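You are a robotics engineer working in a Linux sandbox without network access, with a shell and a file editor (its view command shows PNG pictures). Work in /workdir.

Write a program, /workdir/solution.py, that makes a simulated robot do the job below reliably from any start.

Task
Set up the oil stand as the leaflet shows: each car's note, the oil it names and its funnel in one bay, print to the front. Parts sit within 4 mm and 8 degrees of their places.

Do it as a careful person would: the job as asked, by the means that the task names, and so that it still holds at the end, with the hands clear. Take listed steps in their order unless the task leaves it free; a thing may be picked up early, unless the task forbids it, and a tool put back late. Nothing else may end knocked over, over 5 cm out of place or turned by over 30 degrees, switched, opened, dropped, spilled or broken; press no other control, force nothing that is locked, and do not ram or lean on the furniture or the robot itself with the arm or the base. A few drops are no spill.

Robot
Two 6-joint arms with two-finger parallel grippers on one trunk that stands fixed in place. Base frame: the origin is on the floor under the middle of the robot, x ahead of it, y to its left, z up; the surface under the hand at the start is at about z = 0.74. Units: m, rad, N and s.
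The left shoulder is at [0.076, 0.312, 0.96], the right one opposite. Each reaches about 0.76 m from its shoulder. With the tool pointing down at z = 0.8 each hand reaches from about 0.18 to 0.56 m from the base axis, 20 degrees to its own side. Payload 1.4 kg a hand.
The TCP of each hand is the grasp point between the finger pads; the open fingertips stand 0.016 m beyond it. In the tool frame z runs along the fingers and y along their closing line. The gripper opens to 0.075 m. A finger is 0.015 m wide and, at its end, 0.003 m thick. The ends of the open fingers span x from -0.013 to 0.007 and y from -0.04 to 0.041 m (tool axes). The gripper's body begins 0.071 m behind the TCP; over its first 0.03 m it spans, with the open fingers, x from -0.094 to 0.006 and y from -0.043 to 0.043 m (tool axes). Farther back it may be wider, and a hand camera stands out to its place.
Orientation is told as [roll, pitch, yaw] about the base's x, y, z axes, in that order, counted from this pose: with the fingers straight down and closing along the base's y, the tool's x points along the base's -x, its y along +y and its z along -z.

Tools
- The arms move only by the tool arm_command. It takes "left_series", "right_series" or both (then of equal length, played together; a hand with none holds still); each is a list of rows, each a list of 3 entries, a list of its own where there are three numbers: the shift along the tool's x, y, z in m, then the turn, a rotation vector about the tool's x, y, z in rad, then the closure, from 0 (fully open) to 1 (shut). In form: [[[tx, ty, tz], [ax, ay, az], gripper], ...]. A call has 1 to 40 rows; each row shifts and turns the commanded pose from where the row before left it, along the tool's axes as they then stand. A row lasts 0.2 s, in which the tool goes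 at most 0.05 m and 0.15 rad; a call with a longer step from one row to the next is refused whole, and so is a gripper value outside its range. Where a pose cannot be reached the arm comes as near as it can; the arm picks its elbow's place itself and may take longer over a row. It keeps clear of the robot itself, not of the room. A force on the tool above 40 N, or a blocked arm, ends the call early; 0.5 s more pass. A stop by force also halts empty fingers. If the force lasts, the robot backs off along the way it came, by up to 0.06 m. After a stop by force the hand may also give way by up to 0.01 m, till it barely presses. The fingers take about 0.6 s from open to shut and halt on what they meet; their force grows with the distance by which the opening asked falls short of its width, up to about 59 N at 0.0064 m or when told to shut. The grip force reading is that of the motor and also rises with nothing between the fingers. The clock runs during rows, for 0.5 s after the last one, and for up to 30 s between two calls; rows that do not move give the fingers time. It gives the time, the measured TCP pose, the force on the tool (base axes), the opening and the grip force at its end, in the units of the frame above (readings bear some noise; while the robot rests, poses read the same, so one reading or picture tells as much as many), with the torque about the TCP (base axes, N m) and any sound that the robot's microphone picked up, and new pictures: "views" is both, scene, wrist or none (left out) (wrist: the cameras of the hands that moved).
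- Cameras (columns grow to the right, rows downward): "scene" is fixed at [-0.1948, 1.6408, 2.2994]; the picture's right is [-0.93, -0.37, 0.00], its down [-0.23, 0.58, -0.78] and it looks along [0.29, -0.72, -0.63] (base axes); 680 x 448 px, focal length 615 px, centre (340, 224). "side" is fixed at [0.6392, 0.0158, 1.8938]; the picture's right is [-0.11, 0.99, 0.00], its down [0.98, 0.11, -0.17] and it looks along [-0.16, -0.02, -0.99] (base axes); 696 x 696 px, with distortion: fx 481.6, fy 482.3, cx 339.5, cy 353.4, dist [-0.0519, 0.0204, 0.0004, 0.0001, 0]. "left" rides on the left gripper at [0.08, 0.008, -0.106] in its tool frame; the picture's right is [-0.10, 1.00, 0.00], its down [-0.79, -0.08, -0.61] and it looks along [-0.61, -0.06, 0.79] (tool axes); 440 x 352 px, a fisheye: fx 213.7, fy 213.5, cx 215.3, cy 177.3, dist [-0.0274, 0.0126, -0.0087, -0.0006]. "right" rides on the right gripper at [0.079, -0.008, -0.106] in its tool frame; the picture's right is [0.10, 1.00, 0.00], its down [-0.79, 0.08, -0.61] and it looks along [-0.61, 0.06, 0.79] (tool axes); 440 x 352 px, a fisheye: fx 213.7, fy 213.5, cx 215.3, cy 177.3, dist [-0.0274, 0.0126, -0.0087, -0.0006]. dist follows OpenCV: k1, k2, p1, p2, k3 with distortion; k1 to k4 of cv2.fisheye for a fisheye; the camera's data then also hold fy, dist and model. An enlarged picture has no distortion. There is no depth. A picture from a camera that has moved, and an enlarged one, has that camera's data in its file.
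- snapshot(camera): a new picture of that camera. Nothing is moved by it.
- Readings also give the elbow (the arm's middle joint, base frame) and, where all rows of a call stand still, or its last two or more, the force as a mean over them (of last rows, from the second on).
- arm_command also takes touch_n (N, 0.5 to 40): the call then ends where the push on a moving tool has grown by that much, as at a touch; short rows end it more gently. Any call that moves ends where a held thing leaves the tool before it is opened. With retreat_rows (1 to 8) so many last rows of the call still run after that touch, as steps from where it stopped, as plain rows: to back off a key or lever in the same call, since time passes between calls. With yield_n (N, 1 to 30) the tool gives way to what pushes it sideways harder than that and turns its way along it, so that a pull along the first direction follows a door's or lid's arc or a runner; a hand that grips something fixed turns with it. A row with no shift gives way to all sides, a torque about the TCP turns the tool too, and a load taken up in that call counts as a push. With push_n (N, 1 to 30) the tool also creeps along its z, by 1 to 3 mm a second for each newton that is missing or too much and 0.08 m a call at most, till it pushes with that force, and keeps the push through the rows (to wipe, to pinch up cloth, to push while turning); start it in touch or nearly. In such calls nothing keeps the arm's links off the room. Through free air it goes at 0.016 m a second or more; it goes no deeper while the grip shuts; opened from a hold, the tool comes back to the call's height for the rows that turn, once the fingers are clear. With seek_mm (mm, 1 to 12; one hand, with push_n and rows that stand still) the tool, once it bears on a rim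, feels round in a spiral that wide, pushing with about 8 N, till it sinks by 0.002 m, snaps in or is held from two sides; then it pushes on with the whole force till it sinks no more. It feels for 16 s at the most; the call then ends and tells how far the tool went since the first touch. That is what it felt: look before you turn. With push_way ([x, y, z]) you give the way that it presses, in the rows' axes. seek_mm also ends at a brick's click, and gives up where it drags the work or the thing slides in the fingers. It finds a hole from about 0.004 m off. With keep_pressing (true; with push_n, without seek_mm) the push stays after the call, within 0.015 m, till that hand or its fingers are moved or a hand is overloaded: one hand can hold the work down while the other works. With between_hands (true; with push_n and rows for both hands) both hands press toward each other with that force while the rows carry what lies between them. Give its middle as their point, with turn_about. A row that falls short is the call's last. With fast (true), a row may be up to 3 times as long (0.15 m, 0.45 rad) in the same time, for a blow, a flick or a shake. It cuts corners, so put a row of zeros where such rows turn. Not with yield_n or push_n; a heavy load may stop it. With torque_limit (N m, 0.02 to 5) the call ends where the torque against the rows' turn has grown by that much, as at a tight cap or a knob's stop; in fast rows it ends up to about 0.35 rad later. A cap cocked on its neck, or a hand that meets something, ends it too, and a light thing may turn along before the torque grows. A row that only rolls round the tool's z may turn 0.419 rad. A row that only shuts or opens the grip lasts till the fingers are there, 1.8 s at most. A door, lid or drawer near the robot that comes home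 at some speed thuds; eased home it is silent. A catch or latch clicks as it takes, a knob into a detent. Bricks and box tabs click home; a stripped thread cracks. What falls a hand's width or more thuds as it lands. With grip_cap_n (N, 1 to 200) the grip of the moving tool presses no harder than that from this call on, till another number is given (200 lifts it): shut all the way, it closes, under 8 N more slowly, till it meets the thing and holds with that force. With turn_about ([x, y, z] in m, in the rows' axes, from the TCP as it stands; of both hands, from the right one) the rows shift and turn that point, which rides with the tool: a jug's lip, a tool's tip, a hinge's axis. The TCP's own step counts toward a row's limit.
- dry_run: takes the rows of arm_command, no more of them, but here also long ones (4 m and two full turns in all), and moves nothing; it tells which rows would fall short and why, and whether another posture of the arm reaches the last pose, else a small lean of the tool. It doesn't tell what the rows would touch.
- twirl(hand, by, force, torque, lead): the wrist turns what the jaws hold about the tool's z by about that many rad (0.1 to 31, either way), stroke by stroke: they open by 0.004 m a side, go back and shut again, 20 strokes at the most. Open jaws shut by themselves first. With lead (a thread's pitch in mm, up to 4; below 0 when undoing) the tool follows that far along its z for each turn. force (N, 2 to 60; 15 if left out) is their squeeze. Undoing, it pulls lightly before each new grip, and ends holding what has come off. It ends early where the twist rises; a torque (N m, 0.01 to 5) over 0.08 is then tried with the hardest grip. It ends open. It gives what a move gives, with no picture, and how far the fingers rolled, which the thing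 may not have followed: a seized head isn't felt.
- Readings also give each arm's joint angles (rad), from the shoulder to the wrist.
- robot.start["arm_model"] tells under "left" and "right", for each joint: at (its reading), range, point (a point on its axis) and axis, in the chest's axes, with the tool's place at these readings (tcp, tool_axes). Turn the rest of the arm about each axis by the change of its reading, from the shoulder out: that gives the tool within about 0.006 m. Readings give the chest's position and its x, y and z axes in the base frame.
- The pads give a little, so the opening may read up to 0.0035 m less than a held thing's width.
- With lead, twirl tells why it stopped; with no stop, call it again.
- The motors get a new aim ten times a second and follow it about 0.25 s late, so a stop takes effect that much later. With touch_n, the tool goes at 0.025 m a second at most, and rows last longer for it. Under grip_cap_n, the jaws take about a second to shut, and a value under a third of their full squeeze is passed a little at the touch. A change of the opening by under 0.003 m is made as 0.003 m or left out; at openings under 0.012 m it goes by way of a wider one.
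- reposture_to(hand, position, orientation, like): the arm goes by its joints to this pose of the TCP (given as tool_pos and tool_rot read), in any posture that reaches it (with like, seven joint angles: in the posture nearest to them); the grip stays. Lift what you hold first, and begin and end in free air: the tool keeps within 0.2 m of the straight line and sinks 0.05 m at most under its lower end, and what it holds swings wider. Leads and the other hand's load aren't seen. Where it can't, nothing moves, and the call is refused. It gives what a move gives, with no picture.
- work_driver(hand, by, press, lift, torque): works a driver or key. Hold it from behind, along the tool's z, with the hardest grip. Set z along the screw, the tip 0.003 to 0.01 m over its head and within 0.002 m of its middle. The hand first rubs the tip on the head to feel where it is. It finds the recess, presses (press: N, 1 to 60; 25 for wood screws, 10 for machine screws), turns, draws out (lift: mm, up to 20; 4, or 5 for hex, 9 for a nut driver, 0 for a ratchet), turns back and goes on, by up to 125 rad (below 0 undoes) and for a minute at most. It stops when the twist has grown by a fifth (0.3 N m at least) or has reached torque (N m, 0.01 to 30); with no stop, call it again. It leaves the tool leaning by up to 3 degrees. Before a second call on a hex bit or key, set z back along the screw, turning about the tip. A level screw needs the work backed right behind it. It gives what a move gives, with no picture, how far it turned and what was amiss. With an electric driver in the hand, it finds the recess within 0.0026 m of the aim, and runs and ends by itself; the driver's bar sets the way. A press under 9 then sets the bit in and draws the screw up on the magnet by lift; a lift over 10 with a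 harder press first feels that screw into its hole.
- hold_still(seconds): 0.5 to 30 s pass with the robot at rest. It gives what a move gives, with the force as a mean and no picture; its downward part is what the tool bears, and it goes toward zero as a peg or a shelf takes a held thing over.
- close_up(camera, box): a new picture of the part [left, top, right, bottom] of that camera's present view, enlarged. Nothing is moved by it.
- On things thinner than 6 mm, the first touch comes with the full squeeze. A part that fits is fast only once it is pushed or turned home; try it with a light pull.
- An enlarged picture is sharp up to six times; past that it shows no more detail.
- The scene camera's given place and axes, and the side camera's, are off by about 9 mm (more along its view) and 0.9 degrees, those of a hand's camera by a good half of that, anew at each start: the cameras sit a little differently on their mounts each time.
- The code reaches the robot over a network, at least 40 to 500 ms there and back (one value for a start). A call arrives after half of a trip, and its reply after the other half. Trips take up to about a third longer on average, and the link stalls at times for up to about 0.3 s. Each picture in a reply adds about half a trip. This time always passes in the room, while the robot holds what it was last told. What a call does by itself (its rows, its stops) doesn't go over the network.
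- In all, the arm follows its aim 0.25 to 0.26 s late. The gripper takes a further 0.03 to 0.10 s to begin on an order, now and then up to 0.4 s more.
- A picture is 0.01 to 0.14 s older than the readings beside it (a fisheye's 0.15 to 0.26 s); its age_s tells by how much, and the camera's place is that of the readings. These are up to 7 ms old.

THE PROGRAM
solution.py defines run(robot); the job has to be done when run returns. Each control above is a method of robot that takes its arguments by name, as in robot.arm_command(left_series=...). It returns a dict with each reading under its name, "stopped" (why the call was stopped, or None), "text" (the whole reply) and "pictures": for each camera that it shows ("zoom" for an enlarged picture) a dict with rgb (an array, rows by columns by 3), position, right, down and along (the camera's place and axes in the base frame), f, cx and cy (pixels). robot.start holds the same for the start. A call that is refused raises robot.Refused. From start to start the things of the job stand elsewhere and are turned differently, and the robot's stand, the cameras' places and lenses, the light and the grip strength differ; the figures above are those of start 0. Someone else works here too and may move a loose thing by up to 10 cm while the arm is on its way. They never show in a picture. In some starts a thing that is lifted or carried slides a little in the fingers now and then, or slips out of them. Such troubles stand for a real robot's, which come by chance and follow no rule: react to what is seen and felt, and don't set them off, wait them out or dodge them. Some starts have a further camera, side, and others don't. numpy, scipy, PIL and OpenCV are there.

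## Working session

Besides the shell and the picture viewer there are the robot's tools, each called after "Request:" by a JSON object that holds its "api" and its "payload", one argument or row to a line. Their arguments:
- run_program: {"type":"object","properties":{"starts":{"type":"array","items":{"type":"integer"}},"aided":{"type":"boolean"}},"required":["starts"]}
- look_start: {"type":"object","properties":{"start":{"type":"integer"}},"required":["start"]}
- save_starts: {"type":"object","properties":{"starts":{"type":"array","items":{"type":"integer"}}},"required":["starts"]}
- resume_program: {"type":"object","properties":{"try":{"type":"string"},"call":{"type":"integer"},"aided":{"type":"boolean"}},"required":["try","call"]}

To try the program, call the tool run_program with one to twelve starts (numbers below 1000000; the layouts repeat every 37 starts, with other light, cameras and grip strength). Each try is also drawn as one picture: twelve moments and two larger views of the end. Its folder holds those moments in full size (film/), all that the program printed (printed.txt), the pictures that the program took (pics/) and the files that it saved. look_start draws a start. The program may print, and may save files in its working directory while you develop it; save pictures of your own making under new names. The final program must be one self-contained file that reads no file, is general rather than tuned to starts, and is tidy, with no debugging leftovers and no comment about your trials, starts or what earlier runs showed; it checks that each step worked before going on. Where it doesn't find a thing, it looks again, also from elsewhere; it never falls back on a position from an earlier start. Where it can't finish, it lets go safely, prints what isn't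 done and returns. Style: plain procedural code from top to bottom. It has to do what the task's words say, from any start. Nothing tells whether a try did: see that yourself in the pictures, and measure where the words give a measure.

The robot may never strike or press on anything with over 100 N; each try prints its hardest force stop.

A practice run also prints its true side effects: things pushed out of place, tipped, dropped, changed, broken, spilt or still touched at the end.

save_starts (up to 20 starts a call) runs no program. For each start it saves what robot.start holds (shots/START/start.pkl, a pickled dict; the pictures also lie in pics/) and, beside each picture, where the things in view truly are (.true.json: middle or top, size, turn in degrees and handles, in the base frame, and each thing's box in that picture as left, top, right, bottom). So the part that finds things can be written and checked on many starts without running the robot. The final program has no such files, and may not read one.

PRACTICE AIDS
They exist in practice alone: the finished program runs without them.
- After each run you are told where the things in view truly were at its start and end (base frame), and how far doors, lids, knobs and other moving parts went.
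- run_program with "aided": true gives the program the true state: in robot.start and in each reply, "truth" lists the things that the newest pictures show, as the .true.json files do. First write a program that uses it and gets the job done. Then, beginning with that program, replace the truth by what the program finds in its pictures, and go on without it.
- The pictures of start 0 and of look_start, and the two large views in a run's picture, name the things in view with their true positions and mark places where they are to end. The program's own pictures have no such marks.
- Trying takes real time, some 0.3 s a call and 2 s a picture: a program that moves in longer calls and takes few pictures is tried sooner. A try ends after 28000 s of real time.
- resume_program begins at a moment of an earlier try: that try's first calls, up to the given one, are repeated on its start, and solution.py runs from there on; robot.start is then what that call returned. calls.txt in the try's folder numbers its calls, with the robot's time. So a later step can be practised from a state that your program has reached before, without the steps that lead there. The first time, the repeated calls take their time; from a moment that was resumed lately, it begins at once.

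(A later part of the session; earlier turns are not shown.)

```bash
cd /workdir && cat p_grasp.py
```

```text
# ---------------------------------------------------------------- choosing grasps


def grasps(points, yaws, leans, pad, cost=0.0):
    """Tool poses, closing level, that put a point of the pads on one of the given points; and a cost for each."""
    points = vec(*points) * MM
    index, yaw, lean = dots(range(len(points)), np.radians(yaws), np.radians(leans)).T
    at = points[index.astype(int)]
    poses = shift(at) @ turn(Z, yaw) @ turn(Y, -lean) @ pose(DOWN) @ shift(-vec(*pad) * MM)
    return poses, cost + 0.4 * lean ** 2 + 400 * at[:, 1] ** 2


def side_grasps(walls, offsets, tip_height, leans):
    """Grasps that close along a thing's x, with the lowest corner of the fingertips at a height."""
    poses, costs = grasps([(x, y, tip_height) for x in walls for y in offsets], (-90, 90), leans, (1.2, 0, 16))
    return shift(0.0062 * np.abs(poses[:, 2, :1]) * Z) @ poses, costs


def edge_grasps(yaw):
    """Grasps of a note by two opposite edges, with the fingertips on the bench if it lies there on either face."""
    poses, costs = side_grasps((0,), (-12, 0, 12), 0, range(-30, 46, 5))
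    return np.concatenate([inv(turn(Z, yaw) @ rest) @ poses for rest in RESTS["note"]]), np.tile(costs, 2) + 0.5


def hooks():
    """Poses of the shut fingers in the rail's middle hole, and a cost for each."""
    tilt, yaw = np.radians(dots(range(0, 41, 10), range(0, 360, 15)).T)
    return shift(0.004 * Z) @ turn(Y, tilt) @ turn(Z, yaw) @ pose(DOWN) @ shift(-FINGER_TIP * Z), 2 * tilt ** 2


def leanings(hinge, *degrees):
    """Ways to let a thing go leaning toward the robot, about an edge at x = hinge; and a cost for each."""
    return shift(hinge * MM * X) @ turn(Y, -np.radians(degrees)) @ shift(-hinge * MM * X), 0.25 * np.arange(len(degrees)) ** 2


def handling(options, width, wide, release, force, settings=None, tipping=np.zeros((3, 3)), probes=(), by_tips=False):
    """A way to hold a thing: its width in the fingers, their opening on the way to it and on letting go, their
    force, and the poses in which it may be let go in its place (none: it is not lifted).
    It is tipped about a corner by some degrees and enters some way inward. A thing that would swing in the
    fingers is not rubbed into its place but tried at some probes beside. The very tips may have to hold it."""
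    return SimpleNamespace(grasps=options[0], costs=options[1], width=width * MM, wide=wide * MM, release=release * MM,
                           force=force, settings=settings, probes=vec(*probes) * MM, by_tips=by_tips,
                           tipping=vec(*tipping) * vec(MM, np.pi / 180, MM)[:, None])


ROLLS = np.radians(np.arange(-150, 181, 30))
SEAT_DEPTH = {"tray": 0.006, "rail": 0.017, "funnel": 0.088, "bottle": 0.018, "note": 0.0105}
SAFE_FALL = {"tray": 0.005, "rail": 0.0125, "funnel": 0.04, "bottle": 0.008, "note": 0.005}
INTO_HOLE = (turn(Z, ROLLS), 0.6 * np.abs(ROLLS)), np.zeros((3, 3)), (9 * X, 9 * Y, -9 * X, -9 * Y)
RIM_GRASPS = grasps([(0, 0, 140.5)], [*range(45, 136, 5), *range(225, 316, 5)], range(-75, 91, 5), (-2, 0, 4))
CARRYING = {
    "tray": handling(side_grasps((-23.5, 23.5), range(-40, 41, 10), 9, range(-30, 46, 5)), 2.5, 16, 6, 40,
                     leanings(-24.5, 0, 3, 6), ((-24.5, 102.5, 0), (-2.5, -6, 0), (4.5, -5.5, -2.5))),
    "rail": handling(side_grasps((0,), range(-60, 61, 10), 2.5, range(-30, 51, 5)), 40, 54, 50, 50, leanings(-7, 0, 4, 8, 12)),
    "funnel": handling(RIM_GRASPS, 56, 73, 66, 15, *INTO_HOLE),
    "bottle": handling(grasps([(0, 0, 137)], range(0, 360, 10), range(-16, 81, 8), (-0.5, 0, 7)), 30, 52, 42, 45, leanings(0, 0)),
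    "note": handling(side_grasps((0,), (0, -10, 10), 36, range(-30, 51, 5)), 2, 18, 8, 30,
                     leanings(0, 6.5), ((0, 34, 0), (-9, 0, 0), (0, -4, 3))),
}
# Further ways to hold a thing that has fallen: a funnel by its tab or its spout, a bottle by its body, a note by its edges.
ACROSS, NOT_INTO_PLACE = (-120, -90, -60, 60, 90, 120), (turn(Z, [0]), vec(np.inf))
PINCHING = handling(edge_grasps(np.pi / 2), 68, 75, 75, 14, NOT_INTO_PLACE, by_tips=True)
SALVAGING = {
    "funnel": [handling(grasps([(0, -5, 140.5)], [*range(-25, 26, 10), *range(155, 206, 10)], range(-80, 91, 10), (-2, 0, 4), 0.7),
                        66, 75, 75, 15, *INTO_HOLE),
               handling(grasps([(0, 0, 74)], range(0, 360, 20), ACROSS, (0, 0, 8)), 18, 36, 30, 20, NOT_INTO_PLACE)],
    "bottle": [handling(grasps([(0, 0, 137)], range(0, 360, 15), (-90, -75, -60, -45, 90), (-0.5, 0, 7)), 30, 52, 42, 45, leanings(0, 0)),
               *(handling(grasps(dots([0], [0], (45, 65, 85)), yaws, ACROSS, (0, 0, 7)), width, wide, width + 12, 30, NOT_INTO_PLACE)
                 for yaws, width, wide in (((0, 180), 58, 75), ((90, 270), 42, 62)))],
    "note": [PINCHING, handling(edge_grasps(0), 48, 62, 62, 14, NOT_INTO_PLACE, by_tips=True)],
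}
TWISTING, DRAGGING = handling(RIM_GRASPS, 56, 66, 64, 10), handling(hooks(), 0, 0, 0, 10)
STAND_OFF, LIFT, EXTRA_MOVE, HANDY = 0.045, 0.022, 3.0, vec(-0.17, 0, 0)


def sunk(thing, T):
    """How deep a thing at T may sit in the stand or in the rack."""
    return SEAT_DEPTH[thing.kind] * (lowest(thing, T) > 0.002 and abs(T[2, 2]) > 0.7)


def clear_height(thing, hold, T):
    """How far a thing is lifted from T."""
    return LIFT + sunk(thing, T) if hold.settings else 0.0


def reach_costs(arm, hold, T, height):
    """Postures at each grasp, backed off from it and lifted, and their cost by the joints' ranges."""
    tools, balls = T[..., None, :, :] @ hold.grasps, hand_balls(hold.width)
    balls = balls[ConvexHull(balls[:, :3]).vertices]
    ok = (tools[..., 2, :3] @ balls[:, :3].T - balls[:, 3]).min(-1) + tools[..., 2, 3] > -0.002
    q, slack, tools = np.zeros((3, *ok.shape, 6)), np.zeros((3, *ok.shape)), tools[ok]
    q[:, ok], slack[:, ok] = joints_for(arm, np.array([tools, tools @ shift(-STAND_OFF * Z), shift(height * Z) @ tools]))
    slack = slack.min(0)
    return q, np.where(slack > 0.035, 2.5 * np.exp(-np.maximum(slack, 0) / 0.12), np.inf)


def grasp_costs(job, thing, hold, T, taking=True):
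    """The cost of every grasp for taking or leaving a thing at T, for one hand after the other.

    It is infinite where there is no room, and high where the thing does not show on the way to it."""
    height, bodies, result = clear_height(thing, hold, T), scenery(job, thing), []
    loose, tight = hand_balls(hold.wide if taking else hold.release), hand_balls(hold.width)
    skin = apply(T, thing.form["skin"][::len(thing.form["skin"]) // 13])
    tips = loose[:, 2] > -0.025
    lifted = max(gaps(bodies, skin_balls(thing, shift(height * Z) @ T)).min(), 0.001) if height else FAR
    for arm in job.arms.values():
        q, costs = reach_costs(arm, hold, T, height)
        ok, least = np.flatnonzero(np.isfinite(costs)), np.full(len(costs), lifted)
        for way, own, give, others in ((1, loose[~tips], 0, [(T, thing.form["solids"])]), (2, tight[~tips], 0, []), (1, loose[tips], 0.002, [])):
            for t in (0, 1, 0.5):
                gap = room(arm, q[0, ok] * (1 - t) + q[way, ok] * t, bodies + others, own).min(1)
                least[ok] = np.minimum(least[ok], 4 * (gap + give) if give else gap)
                ok = ok[least[ok] > 0]
        if taking and len(ok):
            eyes = (tool_at(arm, q[1, ok]) @ arm.mount)[:, :3, 3]
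            costs[ok] += 5 * hidden_from(eyes, skin, bodies_of(job, thing)).mean(1) ** 3
        result.append(costs + np.where(least > 0, 2.5 * np.exp(-np.maximum(least, 0) / 0.005), np.inf))
    return np.concatenate(result)


def own_costs(job, thing, hold):
    """The cost of every grasp in itself, for one hand after the other. Grasps like those that went wrong cost more."""
    costs = {hand: hold.costs.copy() for hand in job.arms}
    for move in thing.setbacks:
        far, angle = apart(move.grasp, hold.grasps)
        costs[move.arm.hand] += np.exp(-(far / 0.02) ** 2 - (angle / 0.3) ** 2)
    return np.concatenate(list(costs.values()))


def new_move(job, thing, ways, k, target, cost):
    hold, arm, grasp = [(hold, arm, grasp) for hold in ways for arm in job.arms.values() for grasp in hold.grasps][k]
    return SimpleNamespace(thing=thing, hold=hold, arm=arm, grasp=grasp, origin=thing.T, target=target, cost=cost, unseen=False)


def setting_costs(job, thing, hold):
    """For every grasp, the cost of setting a thing into its place, and the pose in which it is let go.

    A note that is held by its side edges gets there by way of the other hand."""
    poses = thing.goal @ hold.settings[0]
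    if hold is PINCHING:
        return np.full(2 * len(hold.grasps), EXTRA_MOVE), poses.repeat(2 * len(hold.grasps), 0)
    costs = np.array([grasp_costs(job, thing, hold, T, False) for T in poses]) + hold.settings[1][:, None]
    return costs.min(0), poses[costs.argmin(0)]


def are_free(job, thing, poses, margin):
    """Which of these poses on the bench have room for the thing."""
    skin = skin_balls(thing, poses)[:, ::3]
    return on_bench(skin, 0.75 * margin).all(1) & (gaps(scenery(job, thing)[1:], skin).min(1) > margin)


def free_stops(job, thing):
    """Poses in which a thing can be set down for a while, the handiest first.

    They are its free slots if it is a note, and spots on the bench, where it rests as usual or as it now does."""
    stops = np.zeros((0, 4, 4))
    if thing.kind == "note":
        notes = [(t.T, t.form["solids"]) for t in job.things.values() if t.kind == "note" and t is not thing]
        stops = np.array([T @ U for T in seats_for(job, thing) for U in ABOUT_FACE if gaps(notes, skin_balls(thing, T)).min() > 0.005])
    spots = bench_grid(0.045)
    spots = spots[(spots[:, 0] < 0.12) & (spots[:, 1] > -0.3)]
    spots = spots[np.argsort(np.linalg.norm(spots - HANDY, axis=1))]
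    rests = thing.rests[np.unique([0, (thing.rests[:, 2, :3] @ thing.T[2, :3]).argmax()])]
    rests = shift(-middle_of(thing, rests) * (1, 1, 0)) @ rests
    poses = (shift(spots)[:, None, None] @ turn(Z, np.arange(0, 2 * np.pi, np.pi / 6))[:, None] @ rests).reshape(-1, 4, 4)
    return np.concatenate([stops.reshape(-1, 4, 4), poses[are_free(job, thing, poses, 0.02)]])


def resting_place(job, arm, hold, origin, tried):
    """Where the held thing can be put down as it now sits in the fingers: where it came from, or else near by."""
    thing, hand = arm.held, list(job.arms).index(arm.hand)
    as_held = SimpleNamespace(**{**vars(hold), "grasps": inv(thing.in_hand)[None]})
    poses = np.concatenate([[origin], free_stops(job, thing)])[int(not can_rest(job, thing, origin)):]
    costs = reach_costs(arm, as_held, poses, LIFT)[1][:, 0] + 5 * apart(poses, origin)[0] + sum(apart(poses, T)[0] < 0.05 for T in tried)
    return next((T for T in poses[np.argsort(costs)[:40]] if grasp_costs(job, thing, as_held, T, False)[hand] < 2), poses[costs.argmin()])


def cheapest_chain(here, via, there, own):
    """From the costs of all grasps here, at each stop, there and in themselves: the cost of the cheapest way
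    by one to four stops, its first grasp, and its stops."""
    onward, choices = there + own, []
    for _ in range(4):
        from_stop = via + onward
        by_stop = own + via + EXTRA_MOVE + from_stop.min(1)[:, None]
        choices.append((by_stop.argmin(0), from_stop.argmin(1), onward < there + own))
        onward = np.minimum(there + own, by_stop.min(0))
    total = here + by_stop.min(0)
    k, chain = total.argmin(), []
    for stop_for, grasp_at, goes_on in choices[::-1]:
        chain.append(stop_for[k])
        k = grasp_at[chain[-1]]
        if not goes_on[k]:
            break
    return total.min(), total.argmin(), chain


def plan_carry(job, thing, later=None, shunned=()):
    """The next move of a thing on its way to its place. Its cost is infinite where there is no way.

    If no grasp serves for the whole way, it goes by way of stops. With `later`, the job as it
    will stand at the thing's turn, it is only brought to a stop from which it can go on then.
    Stops near the shunned points cost more."""
    def costs_at(scene, T):
        return np.concatenate([grasp_costs(scene, thing, hold, T) for hold in ways])

    ways = [CARRYING[thing.kind], *(SALVAGING.get(thing.kind, []) if thing.fallen else [])]
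    here, own = costs_at(job, thing.T), np.concatenate([own_costs(job, thing, hold) for hold in ways])
    there, settings = (np.concatenate(column) for column in zip(*[setting_costs(later or job, thing, hold) for hold in ways]))
    direct = here + own + there + (np.inf if later else 0)
    stops = free_stops(job, thing)[:700000 // len(own)] if direct.min() > EXTRA_MOVE + 1 else []
    if len(stops):
        via = np.hstack([reach_costs(arm, hold, stops, LIFT)[1] for hold in ways for arm in job.arms.values()])
        via += 1.5 * np.linalg.norm(middle_of(thing, stops)[:, :2] - HANDY[:2], axis=1)[:, None]
        via += sum(2 * (np.linalg.norm((middle_of(thing, stops) - point)[:, :2], axis=1, keepdims=True) < 0.13) for point in shunned)
        unchecked = np.ones(len(stops), bool)
        for tries in range(80):
            cost, k, chain = cheapest_chain(here, via + 0.04 * tries * unchecked[:, None], there, own)
            if cost >= direct.min():
                break
            if not unchecked[chain].any():
                return new_move(job, thing, ways, k, stops[chain[0]], cost)
            for stop in np.intersect1d(chain, np.flatnonzero(unchecked)):
                for scene in filter(None, (job, later)):
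                    via[stop] = np.maximum(via[stop], costs_at(scene, stops[stop]))
            unchecked[chain] = False
    k = direct.argmin()
    return new_move(job, thing, ways, k, settings[k], direct[k])


def plan_passing(job, giver):
    """The move by which the other hand takes a held note by its faces. It starts from a pose in the air."""
    thing, taker, hold = giver.held, other_arm(job, giver), CARRYING["note"]
    onward, settings = setting_costs(job, thing, hold)
    onward = onward + own_costs(job, thing, hold) + np.repeat([np.inf if arm is giver else 0 for arm in job.arms.values()], len(hold.grasps))
    poses = shift(HANDY + (0, job.trunk[1, 3], 0.2) + RANDOM.normal(size=(4000, 3)) * 0.04) @ pose(Rotation.random(4000, RANDOM).as_matrix())
    q, slack = joints_for(giver, poses @ inv(thing.in_hand))
    poses, q = poses[slack > 0.25][:300], q[slack > 0.25][:300]
    costs = (np.tile(reach_costs(taker, hold, poses, 0)[1], 2) + onward).min(1) + 0.1 * np.abs(q - giver.q).sum(1)
    costs[room(giver, q, scenery(job, thing), own_balls(giver)).min(1) < 0.025] = np.inf
    moves = []
    for i in np.argsort(costs)[:16]:
        giving = SimpleNamespace(name="arm", T=np.eye(4), form={"solids": as_solids(arm_balls(giver, q[i], hand_balls(giver.width)) + (0, 0, 0, 0.01))})
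        total = costs[i] + onward + grasp_costs(SimpleNamespace(**{**vars(job), "things": {**job.things, "arm": giving}}), thing, hold, poses[i])
        moves.append(new_move(job, thing, [hold], total.argmin(), settings[total.argmin()], total.min()))
        moves[-1].origin = poses[i]
    return min(moves, key=lambda move: move.cost)


def plan_slide(job, thing, hold, path, rest):
    """The move that slides a thing along a path of poses as far as pays, given the cost of the rest from each."""
    costs = np.maximum.accumulate([grasp_costs(job, thing, hold, T) for T in path])
    costs = (costs + own_costs(job, thing, hold) + np.array(rest)[:, None])[1:]
    i, k = np.unravel_index(costs.argmin(), costs.shape)
    return new_move(job, thing, [hold], k, path[i + 1], costs[i, k])


def plan_twist(job, funnel):
    """The move that turns a funnel in its hole, as far toward its proper turn as one grasp allows."""
    angle = rotvec(inv(funnel.goal) @ funnel.T)[2]
    angles = np.linspace(angle, 0, 2 + int(abs(angle) / 0.25))
    path = np.concatenate([[funnel.T], funnel.goal @ turn(Z, angles[1:])])
    return plan_slide(job, funnel, TWISTING, path, 3 * np.sqrt(np.abs(angles)))


def plan_drag(job, rail):
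    """The move that draws the rail over the bench, away from the robot, to where it can be gripped."""
    hold, moves = CARRYING["rail"], []
    onward = own_costs(job, rail, hold) + setting_costs(job, rail, hold)[0]
    for way in (X, unit(X + Y), unit(X - Y)):
        path = shift(np.arange(0, 0.1, 0.012)[:, None] * way) @ rail.T
        free = np.minimum.accumulate(np.r_[True, are_free(job, rail, path[1:], 0.004)])
        rest = [(grasp_costs(job, rail, hold, T) + onward).min() if ok else np.inf for T, ok in zip(path, free)]
        moves.append(plan_slide(job, rail, DRAGGING, path, rest))
    return min(moves, key=lambda move: move.cost)


def foresee(job, count):
    """The job as it will stand when so many parts are set."""
    things = [SimpleNamespace(**{**vars(t), "T": t.goal}) if i < count else t for i, t in enumerate(job.things.values())]
    return SimpleNamespace(**{**vars(job), "things": {t.name: t for t in things}})


def plan_clearing(job, part):
    """The move that takes a bottle aside which would be in this part's way or hard to get at after it, or None."""
    def taking(scene, thing):
        return grasp_costs(scene, thing, CARRYING[thing.kind], thing.T)

    def effort(left_out):
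        scene = SimpleNamespace(**{**vars(job), "things": {n: t for n, t in job.things.items() if n not in left_out}})
        here, there = taking(scene, part), setting_costs(scene, part, CARRYING[part.kind])[0]
        return min((here + there).min(), here.min() + there.min() + EXTRA_MOVE * (1 if part.kind in UPRIGHT else 3), 20)

    names = list(job.things)
    now = names.index(part.name)
    bottles = [t for t in list(job.things.values())[now + 1:] if t.kind == "bottle" and t.goal is not None]
    aside = []
    for bottle in bottles:
        before, after, last = (taking(foresee(job, count), bottle).min() for count in (now, now + 1, names.index(bottle.name)))
        if last > 1.2 and after > before + 0.3:
            aside.append(bottle)
    if bottles and effort([]) > effort([t.name for t in bottles]) + 0.9:
        aside += sorted(bottles, key=lambda bottle: -effort([t.name for t in bottles if t is not bottle]))[:1]
    moves = (plan_carry(job, bottle, foresee(job, names.index(bottle.name)), [middle_of(part, part.T)]) for bottle in aside)
    return next((move for move in moves if np.isfinite(move.cost) and apart(move.origin, move.target)[0] > 0.04), None)


def hangs(thing):
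    """Whether a thing is a funnel that hangs in its own hole, however it is turned."""
    return thing.kind == "funnel" and np.linalg.norm(apply(inv(thing.goal) @ thing.T, 0.087 * Z[None]) - 0.087 * Z) < 0.007


def next_move(job, part):
    if hangs(part):
        return plan_twist(job, part)
    move = plan_clearing(job, part) or plan_carry(job, part)
    if move.thing.kind == "rail" and move.cost > EXTRA_MOVE and not in_stand(part, part.T):
        drag = plan_drag(job, part)
        return drag if drag.cost + 0.5 < move.cost else move
    return move
```

```bash
cd /workdir && cat p_find.py
```

```text
# ---------------------------------------------------------------- finding things

UPRIGHT = ("tray", "rail", "bottle")
SURE, CLEAR = 0.35, 0.45
LYING_FUNNEL = shift(vec(0, 0.1, 0.0044)) @ turn(X, np.pi / 2 - 0.165) @ turn(Z, np.pi)
RACK_SLOTS = shift(dots((-42, 0, 42), [0], [4]) * MM)
ABOUT_FACE = turn(Z, (0, np.pi))

# The ways in which a thing can rest on the bench, the usual one first.
RESTS = {
    "funnel": LYING_FUNNEL @ turn(Z, np.radians(range(0, 360, 15))),
    "bottle": np.concatenate([[np.eye(4)], shift(0.021 * Z) @ turn(Y, np.pi / 2) @ ABOUT_FACE,
                              shift(0.029 * Z) @ turn(X, np.pi / 2) @ ABOUT_FACE]),
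    "note": shift(vec(-24, 0, 1) * MM) @ turn(Y, np.pi / 2) @ ABOUT_FACE,
}


def new_things():
    """The parts in the leaflet's order with their places, and then the other loose things."""
    def thing(name, form, place=None, bay=None):
        kind, goal = name.split()[-1], None if place is None else shift(vec(*place) * MM)
        return SimpleNamespace(name=name, kind=kind, bay=bay, form=form, goal=goal, rests=RESTS.get(kind, np.eye(4)[None]),
                               T=None, in_hand=None, fallen=False, done=False, setbacks=[])
    things = [thing("drip tray", tray_shape(), (RAIL_X, 0, PLATE)), thing("funnel rail", rail_shape(), (RAIL_X, 0, POST_TOP))]
    things += [thing(f"{c} funnel", funnel_shape(c), (RAIL_X, y, 33), c) for c, y in BAY.items()]
    things += [thing(f"{body} bottle", bottle_shape(body, c), (POCKET_X, y, PLATE), c)
               for body, (c, y) in zip(("grey", "blue", "green"), BAY.items())]
    things += [thing(f"{c} note", note_shape(c.replace("orange", "vivid")), (SLOT_X, y, PLATE), c) for c, y in BAY.items()]
    things += [thing("note rack", rack_shape()), thing("red bottle", bottle_shape("red", "red"), bay="orange")]
    return {t.name: t for t in things}


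def on_bench(points, margin=0.0):
    x, y = points[..., 0], points[..., 1]
    inside = np.minimum.reduce([x + 0.285, 0.325 - y, (0.46 + x - y) * 0.707, y + 0.42, 0.4 - x])
    return (inside > margin) & ((x < 0.2 - margin) | (np.abs(y + 0.01) > 0.21 + margin))


def bench_grid(pitch, height=0.0):
    points = dots(np.arange(-0.28, 0.33, pitch), np.arange(-0.42, 0.33, pitch), [height])
    return points[on_bench(points)]


def middle_of(thing, T):
    return apply(T, thing.form["skin"].mean(0)[None])[..., 0, :]


def lowest(thing, T):
    return apply(T, thing.form["skin"])[:, 2].min()


def fitted(job, thing, pics, T, spread, about):
    """A thing's fit near T with its match, which tells how well edges and colours agree."""
    others = scenery(job, thing)
    if len(pics) > 3 and (thing.fallen or thing.kind == "note"):
        pics = sorted(pics, key=lambda pic: -likeness([pic], thing.form["marks"], T[None], others[1:])[0])[:3]
    found = fit(pics, thing.form, T, spread, about, others)
    colours = likeness(pics, thing.form["marks"], found.T[None], others[1:], 0.5)[0]
    found.match = found.met * min(found.count / 30, 1) * np.clip(colours / 0.6, 0, 1)
    return found


def refine(job, thing, pics, T, slide=0.004, swing=0.06):
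    """Fit a thing that rests on something level."""
    return fitted(job, thing, pics, T, vec(slide, slide, 1e-4, 1e-3, 1e-3, swing), shift(middle_of(thing, T)))


def search(job, thing, pics):
    """The best fit of a thing that rests on the bench in its usual way."""
    tints, rest, spots, fits = thing.form["marks"], thing.rests[0], bench_grid(0.008), []
    spots = spots[gaps(scenery(job, thing)[1:], np.insert(spots + 0.005 * Z, 3, 0, axis=1)) > 0]
    core = tints[np.argsort(np.linalg.norm(apply(rest, tints[:, :3])[:, :2], axis=1) + (tints[:, 4] < 0))[:8]]
    near = spots[np.argsort(-likeness(pics, core, shift(spots) @ rest))[:220]]
    poses = (shift(near)[:, None] @ turn(Z, np.arange(0, 2 * np.pi, np.pi / 15)) @ rest).reshape(-1, 4, 4)
    score = likeness(pics, tints[::len(tints) // 40 + 1], poses)
    for _ in range(3):
        T = poses[score.argmax()]
        score[np.linalg.norm(middle_of(thing, poses) - middle_of(thing, T), axis=1) < 0.03] = -1
        T = home_in(pics, tints, T, vec(0.007, 0.007, 0, 0, 0, 0.2), shift(middle_of(thing, T)), 120)
        fits.append(refine(job, thing, pics, T, 0.006, 0.3))
        if fits[-1].match > 0.45:
            break
    best = max(fits, key=lambda found: found.match)
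    if thing.kind == "bottle":
        best = max((refine(job, thing, pics, best.T @ turn(Z, k * np.pi / 3), 0.004, 0.4) for k in range(6)),
                   key=lambda found: found.met + 0.03 * np.clip(print_votes(job, thing, pics, found.T), -2, 2))
    return best


def likely_poses(job, thing, pics):
    """Poses of any slant near the thing's last place, the best first, that rest on something and agree with the colours seen."""
    tints, hull = thing.form["marks"], thing.form["skin"][ConvexHull(thing.form["skin"]).vertices[::2]]
    pitch, size, count, bodies = 0.005, vec(72, 72, 40).astype(int), 20000, scenery(job, thing)
    corner = middle_of(thing, thing.T) * (1, 1, 0) - pitch * size * (0.5, 0.5, 0) + 0.001 * Z
    spots = corner + pitch * dots(*map(range, size))
    alike = [apply(t.T, t.form["skin"]) for t in job.things.values() if t.bay and t.bay == thing.bay and t is not thing and t.T is not None]
    tones, layer = np.unique(tints[:, 3], return_inverse=True)
    votes = evidence([blot(pic, alike) for pic in pics], spots.reshape(-1, size[2], 3), tones, bodies[1:])
    filled = gaps(bodies, np.insert(spots, 3, 0, axis=1)).reshape(size) < 0
    ledges = ~filled & np.insert(filled[..., :-1], 0, True, axis=2)
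    volume = np.concatenate([votes.reshape(-1, *size), [0.5 * np.exp(-(distance_transform_edt(~ledges) / 3) ** 2)]])
    volume = np.pad(volume, ((0, 0), (1, 1), (1, 1), (1, 1)))

    def lookup(layers, points):
        return volume[(layers, *np.moveaxis(np.clip(np.rint((points - corner) / pitch + 1).astype(int), 0, size + 1), -1, 0))]

    mark = RANDOM.choice(np.flatnonzero(tints[:, 4] > 0), count)
    picks = np.array([RANDOM.choice(len(spots), count, p=odds / odds.sum()) for odds in np.exp(12 * votes).reshape(len(tones), -1)])
    rests = np.where(RANDOM.random((count, 1, 1)) < 0.3, np.eye(4), thing.rests[RANDOM.integers(len(thing.rests), size=count)])
    slants = spin(RANDOM.normal(size=(count, 3)) * RANDOM.uniform(0, 0.5, (count, 1))) @ pose(rests[:, :3, :3])
    poses = shift(spots[picks[layer[mark], range(count)]]) @ turn(Z, RANDOM.uniform(0, 2 * np.pi, count)) @ slants @ shift(-tints[mark, :3])
    middle = shift(hull.mean(0))
    scale = np.repeat((1, 2 / np.linalg.norm(hull - hull.mean(0), axis=1).max()), 3)
    for width, tries, keep in ((0, 1, 400), (8, 30, 200), (6, 30, 120), (5, 30, 80), (4, 30, 80), (3, 30, 80), (2, 30, 80)):
        noise = RANDOM.normal(size=(len(poses), tries, 6)) * np.linspace(0, width * MM, tries)[:, None] * scale
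        trials = poses[:, None] @ middle @ step(noise) @ inv(middle)
        trials[..., 2, 3] = np.maximum(trials[..., 2, 3], -(trials[..., 2, :3] @ hull.T).min(-1))
        score = lookup(layer, apply(trials, tints[:, :3])) @ tints[:, 4] + lookup(-1, apply(trials, hull)).max(-1)
        best = np.argsort(-score.max(1))[:keep]
        poses = trials[best, score[best].argmax(1)]
    return poses


def can_rest(job, thing, T):
    """Whether a thing at T has something close under it, and is for the most part not inside of anything."""
    below, here, above = gaps(scenery(job, thing), skin_balls(thing, shift(vec(-0.005, 0, 0.012)[:, None] * Z) @ T))
    return ((below < 0) & (above > 0)).any() and (here < -0.002).mean() < 0.35


def search_fallen(job, thing, pics):
    """The best fit of a thing that has come to rest anyhow, near its last place."""
    poses, fits, skin = likely_poses(job, thing, pics), [], thing.form["skin"][::5]
    while len(poses) and len(fits) < 12:
        T = poses[0]
        poses = poses[np.linalg.norm(apply(poses - T, skin), axis=-1).max(1) > 0.012]
        for U in T @ turn(Z, np.arange(4 if thing.kind == "bottle" and len(fits) < 8 else 1) * np.pi / 2):
            for _ in range(2):
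                found = fitted(job, thing, pics, U, vec(0.005, 0.005, 0.005, 0.2, 0.2, 0.2), shift(middle_of(thing, U)))
                U = found.T
            found.match *= 1 if can_rest(job, thing, U) else 0.3
            fits.append(found)
    return max(fits, key=lambda found: found.match * found.count ** 0.3)


def shown_tone(job, thing, pic, points, tone):
    """The tone at those of a thing's points that show in a picture."""
    uv = project(pic, points)[None]
    shown = (sample(pic.free, uv)[0] > 0) & ~blocked(points, pic.T[:3, 3], scenery(job, thing), 0.003)
    return tone_of(pic, sample(pic.rgb, uv)[0, shown], np.array(tone))


def print_votes(job, thing, pics, T):
    """Evidence that a thing's print is where the pose T has it (above zero) or on its other side."""
    patch, votes = thing.form["print"], 0.0
    for pic in pics:
        for sign, face in ((1, T), (-1, T @ turn(Z, np.pi))):
            facing = -unit(pic.T[:3, 3] - apply(face, patch).mean(0)) @ face[:3, 0]
            bare = shown_tone(job, thing, pic, apply(face, patch), thing.form["marks"][0, 3])
            if facing > 0.25 and len(bare) > 12:
                votes += sign * facing * len(bare) / len(patch) * np.clip(1 - 2.5 * np.median(bare), -1, 1)
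    return votes


def survey(job):
    """Pictures of the whole bench, taken by both hands."""
    pics, points = [], bench_grid(0.05, 0.03)
    for arm in job.arms.values():
        rise(job, arm)
    for arm in job.arms.values():
        park(job, other_arm(job, arm))
        pics.append(find_stand(job, arm))
        for _ in range(5):
            pics += look_at(job, arm, points[points[:, 1] * SIDE[arm.hand] > -0.12], pics)
    for pic in pics:
        place_picture(job.arms[pic.hand], pic, best_tool(job.arms[pic.hand], pic))
    return pics


def turned_to_tab(funnel, pics, T):
    """A funnel's pose, turned about its axis to where its colour shows beyond its rim; and how clearly it does."""
    cones = [apply(T, np.vstack([hoop(*section, 4) for section in pair]) * MM) for pair in zip(FUNNEL, FUNNEL[1:])]
    poses = T @ turn(Z, np.radians(np.arange(0, 360, 1.5)))
    points, weights, score = apply(poses, TAB), np.where(np.abs(TAB[:, 0]) < 0.006, 1 / 15, -1 / 20), 0
    for pic in pics:
        uv, view = project(pic, points), pic.T[:3, 3] - points.mean((0, 1))
        tone = np.clip(tone_of(pic, sample(pic.rgb, uv), funnel.form["marks"][0, 3]), 0, 1)
        size = min(0.2 * abs(view @ T[:3, 2]) / (view @ view), 1)
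        score += size * (tone * sample(blot(pic, cones, 1).free, uv)) @ weights
    score = sum(np.roll(score, k) for k in range(-3, 4)) / 7 * (points[:, :, 2].min(1) > 0)
    return poses[score.argmax()], score.max()


def in_stand(thing, T):
    return np.all(np.abs(middle_of(thing, T)[:2]) < (0.085, 0.135))


def first_good(thing, fits):
    """The best of some fits, which are tried until one is good. The first has the benefit of the doubt."""
    best, merit = None, -1
    for found in fits:
        score = found.met ** 2 * found.match * (1.5 if best is None else 1)
        if score > merit:
            best, merit = found, score
        if best.met > 0.75 and best.match > SURE or thing.kind == "note" and best.met > 0.5 and best.count > 30 and best.match > 0:
            break
    return best


def slot_fit(job, note, pics):
    """The fit of a note that stands in its own slot, where it leans one way or the other."""
    spread = vec(0.0008, 0.001, 0.0008, 0.008, 0.015, 0.008)
    return max((fitted(job, note, pics, note.goal @ turn(Y, lean), spread, note.goal) for lean in (-0.1, 0.1)),
               key=lambda found: found.match * found.met)


def measure(job, thing, pics, T):
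    """Fit a thing that is at rest near T."""
    about, spread, others = shift(middle_of(thing, T)), vec(0.004, 0.004, 1e-4, 1e-3, 1e-3, 0.06), scenery(job, thing)[1:]
    if thing.fallen or in_stand(thing, T):
        spread = vec(0.003, 0.003, 0.003, 0.04, 0.04, 0.06)
    guesses = (home_in(pics, thing.form["marks"], T, k * spread, about, others=others) if k else T for k in (0, 1, 4))
    found = first_good(thing, (fitted(job, thing, pics, guess, spread, about) for guess in guesses))
    if thing.kind == "note" and in_stand(thing, found.T):
        seated = slot_fit(job, thing, pics)
        return seated if seated.met > 0.8 * found.met and seated.match > 0.7 * found.match else found
    return found


def fits_in_hand(job, thing, pics, tool, hold):
    """Fits of a held thing: first as it sat in the fingers, then as if it had slid down or turned in them."""
    def pinched(found):
        pads = carried(tool, dots([0], [0], np.linspace(-0.02, FINGER_TIP, 13), [0.004]))
        found.match *= gaps([(found.T, thing.form["solids"])], pads).min() < 0
        return found

    if hold.by_tips:
        tips, spread = tool @ shift(FINGER_TIP * Z), vec(0.002, 0.0004, 0.002, 0.02, 0.08, 0.02)
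        poses = tips @ turn(Y, np.linspace(-0.3, 0.3, 5)) @ inv(tips) @ thing.T
        yield max((pinched(fitted(job, thing, pics, T, spread, tips)) for T in poses),
                  key=lambda found: found.match - 0.15 * apart(found.T, thing.T)[1])
        return
    yield fitted(job, thing, pics, thing.T, vec(0.0015, 0.0004, 0.0015, 0.015, 0.04, 0.015), tool)
    spread, others = vec(0.004, 0.0006, 0.004, 0.02, 0.07, 0.02), scenery(job, thing)[1:]
    loose = spread * vec(1, 1, 1, 3.5, 1, 3.5) if thing.kind in ("bottle", "funnel") else spread
    for drop, widening in ((0, 0), (0.004, 1), (0.008, 3), (0.012, 1), (0.02, 1))[:3 if thing.kind == "note" else 5]:
        about, T = shift(-drop * Z) @ [tool, thing.T]
        T = home_in(pics, thing.form["marks"], T, widening * spread, about, others=others) if widening else T
        yield pinched(fitted(job, thing, pics, fitted(job, thing, pics, T, loose, about).T, loose, about))


def seats_for(job, thing):
    """The places that are made for a thing."""
    slots = job.things["note rack"].T @ RACK_SLOTS if thing.kind == "note" else []
    return [] if thing.goal is None else [thing.goal, *slots]


def seat_fits(job, thing, pics):
    fits = [refine(job, thing, pics, T, 0.002, 0.02) for T in seats_for(job, thing)]
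    return fits + [slot_fit(job, thing, pics)] if thing.kind == "note" else fits


def righted(job, note, pics, T):
    """Of the four poses in which a note fills the room that it has at T, the one whose print is seen best.

    Where that does not tell, it is the one that is turned the least from the last."""
    middle = shift(0.024 * Z)
    poses = T @ middle @ spin(np.pi * np.eye(4)[:, :3]) @ inv(middle)
    fits = [fitted(job, note, pics, U, vec(0.002, 0.003, 0.003, 0.02, 0.02, 0.02), U @ middle) for U in poses]
    return max(fits, key=lambda found: (found.met - 0.3) * found.count - 8 * apart(found.T, note.T)[1]).T


def facing(job, thing, pics, T):
    """A pose like T in which the thing's tab or print is on the side where it shows; and how clearly it does.

    Of the two like poses of a thing that has neither, it is the one nearer to its pose in the stand."""
    if thing.kind == "funnel":
        return turned_to_tab(thing, pics, T)
    if thing.kind == "note" and thing.fallen:
        T = righted(job, thing, pics, T)
        return T, abs(print_votes(job, thing, pics, T)) + 0.15
    if "print" in thing.form:
        votes = print_votes(job, thing, pics, T)
        return (T @ turn(Z, np.pi), -votes) if votes < -0.2 else (T, votes)
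    return T @ turn(Z, np.pi * (T[0, 0] < 0)), 1.0


def has_stayed(thing, T):
    return thing.T is not None and np.linalg.norm(middle_of(thing, T) - middle_of(thing, thing.T)) < 0.004


def best_fit(job, thing, pics, anyhow):
    """A thing's fit where it was, or else at a usual rest or, if that is asked for, lying anyhow."""
    fits = [] if thing.T is None else [measure(job, thing, pics, thing.T)]
    if fits and fits[0].match > SURE and (has_stayed(thing, fits[0].T) or not anyhow):
        return fits[0]
    fits += seat_fits(job, thing, pics) + ([] if thing.kind == "note" else [search(job, thing, pics)])
    best = max(fits, key=lambda found: found.match * (1.3 if has_stayed(thing, found.T) else 1))
    if anyhow and thing.T is not None and len(pics) > 1:
        found = search_fallen(job, thing, pics)
        if found.match > best.match * (1.5 if has_stayed(thing, best.T) else 1.05):
            best, thing.fallen = found, thing.fallen or found.match > SURE
    return best


def find(job, thing, pics):
    """Find a thing in these pictures and, as long as that is not sure, in new ones from other sides."""
    pics = list(pics)
    for looks in range(9):
        found = best_fit(job, thing, pics, thing.fallen or looks > 2)
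        note("find", thing, found)
        job.searching, toward = found.match < SURE - 0.01 * looks, 0 * Z
        if found.match > SURE / 2:
            points, stayed = apply(found.T, thing.form["skin"][::5]), has_stayed(thing, found.T)
            views = (0 if stayed else 1) + (1 if thing.fallen else 0) - 0.15 * looks
            sure = not job.searching and sum(in_view(pic, pic.T, points).mean() for pic in pics) >= views
            T, clear = facing(job, thing, pics, found.T)
            if thing.kind == "funnel":
                points, toward = apply(found.T, hoop(*disc(142, 38)) * MM), found.T[:3, 2]
            if sure and (clear > CLEAR - 0.05 * looks or stayed and thing.kind != "funnel" and not thing.fallen):
                T = measure(job, thing, pics, T).T if thing.kind == "funnel" or thing.fallen else T
                thing.T = T if thing.kind == "funnel" else shift(-min(lowest(thing, T), 0) * Z) @ T
                return
        else:
            points = bench_grid(0.04, 0.03)
            if thing.T is not None and looks < 6:
                points = points[np.argsort(np.linalg.norm(points - middle_of(thing, thing.T), axis=1))[:16 + 6 * looks]]
        side = points[:, 1].mean() - job.trunk[1, 3] + (0.1 if looks % 2 else -0.1)
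        pics += look_at(job, job.arms["left" if side > 0 else "right"], points, pics, thing, toward)
    raise Setback(f"the {thing.name} is not to be found")


def find_all(job):
    pics, things = insist(survey, job), job.things
    loose = [t for kind in ("bottle", "funnel", "rack", "rail", "tray") for t in things.values() if t.kind == kind]
    for thing in loose:
        found = search(job, thing, pics)
        thing.T = facing(job, thing, pics, found.T)[0] if found.match > SURE / 2 else None
    for thing in loose:
        if thing.T is not None or thing.name != "red bottle":
            find(job, thing, pics)
    for thing in things.values():
        if thing.kind == "note":
            found = max(seat_fits(job, thing, pics), key=lambda f: f.match)
            thing.T = facing(job, thing, pics, found.T)[0]
            if found.match < SURE / 3:
                find(job, thing, pics)
    job.pics = pics
```

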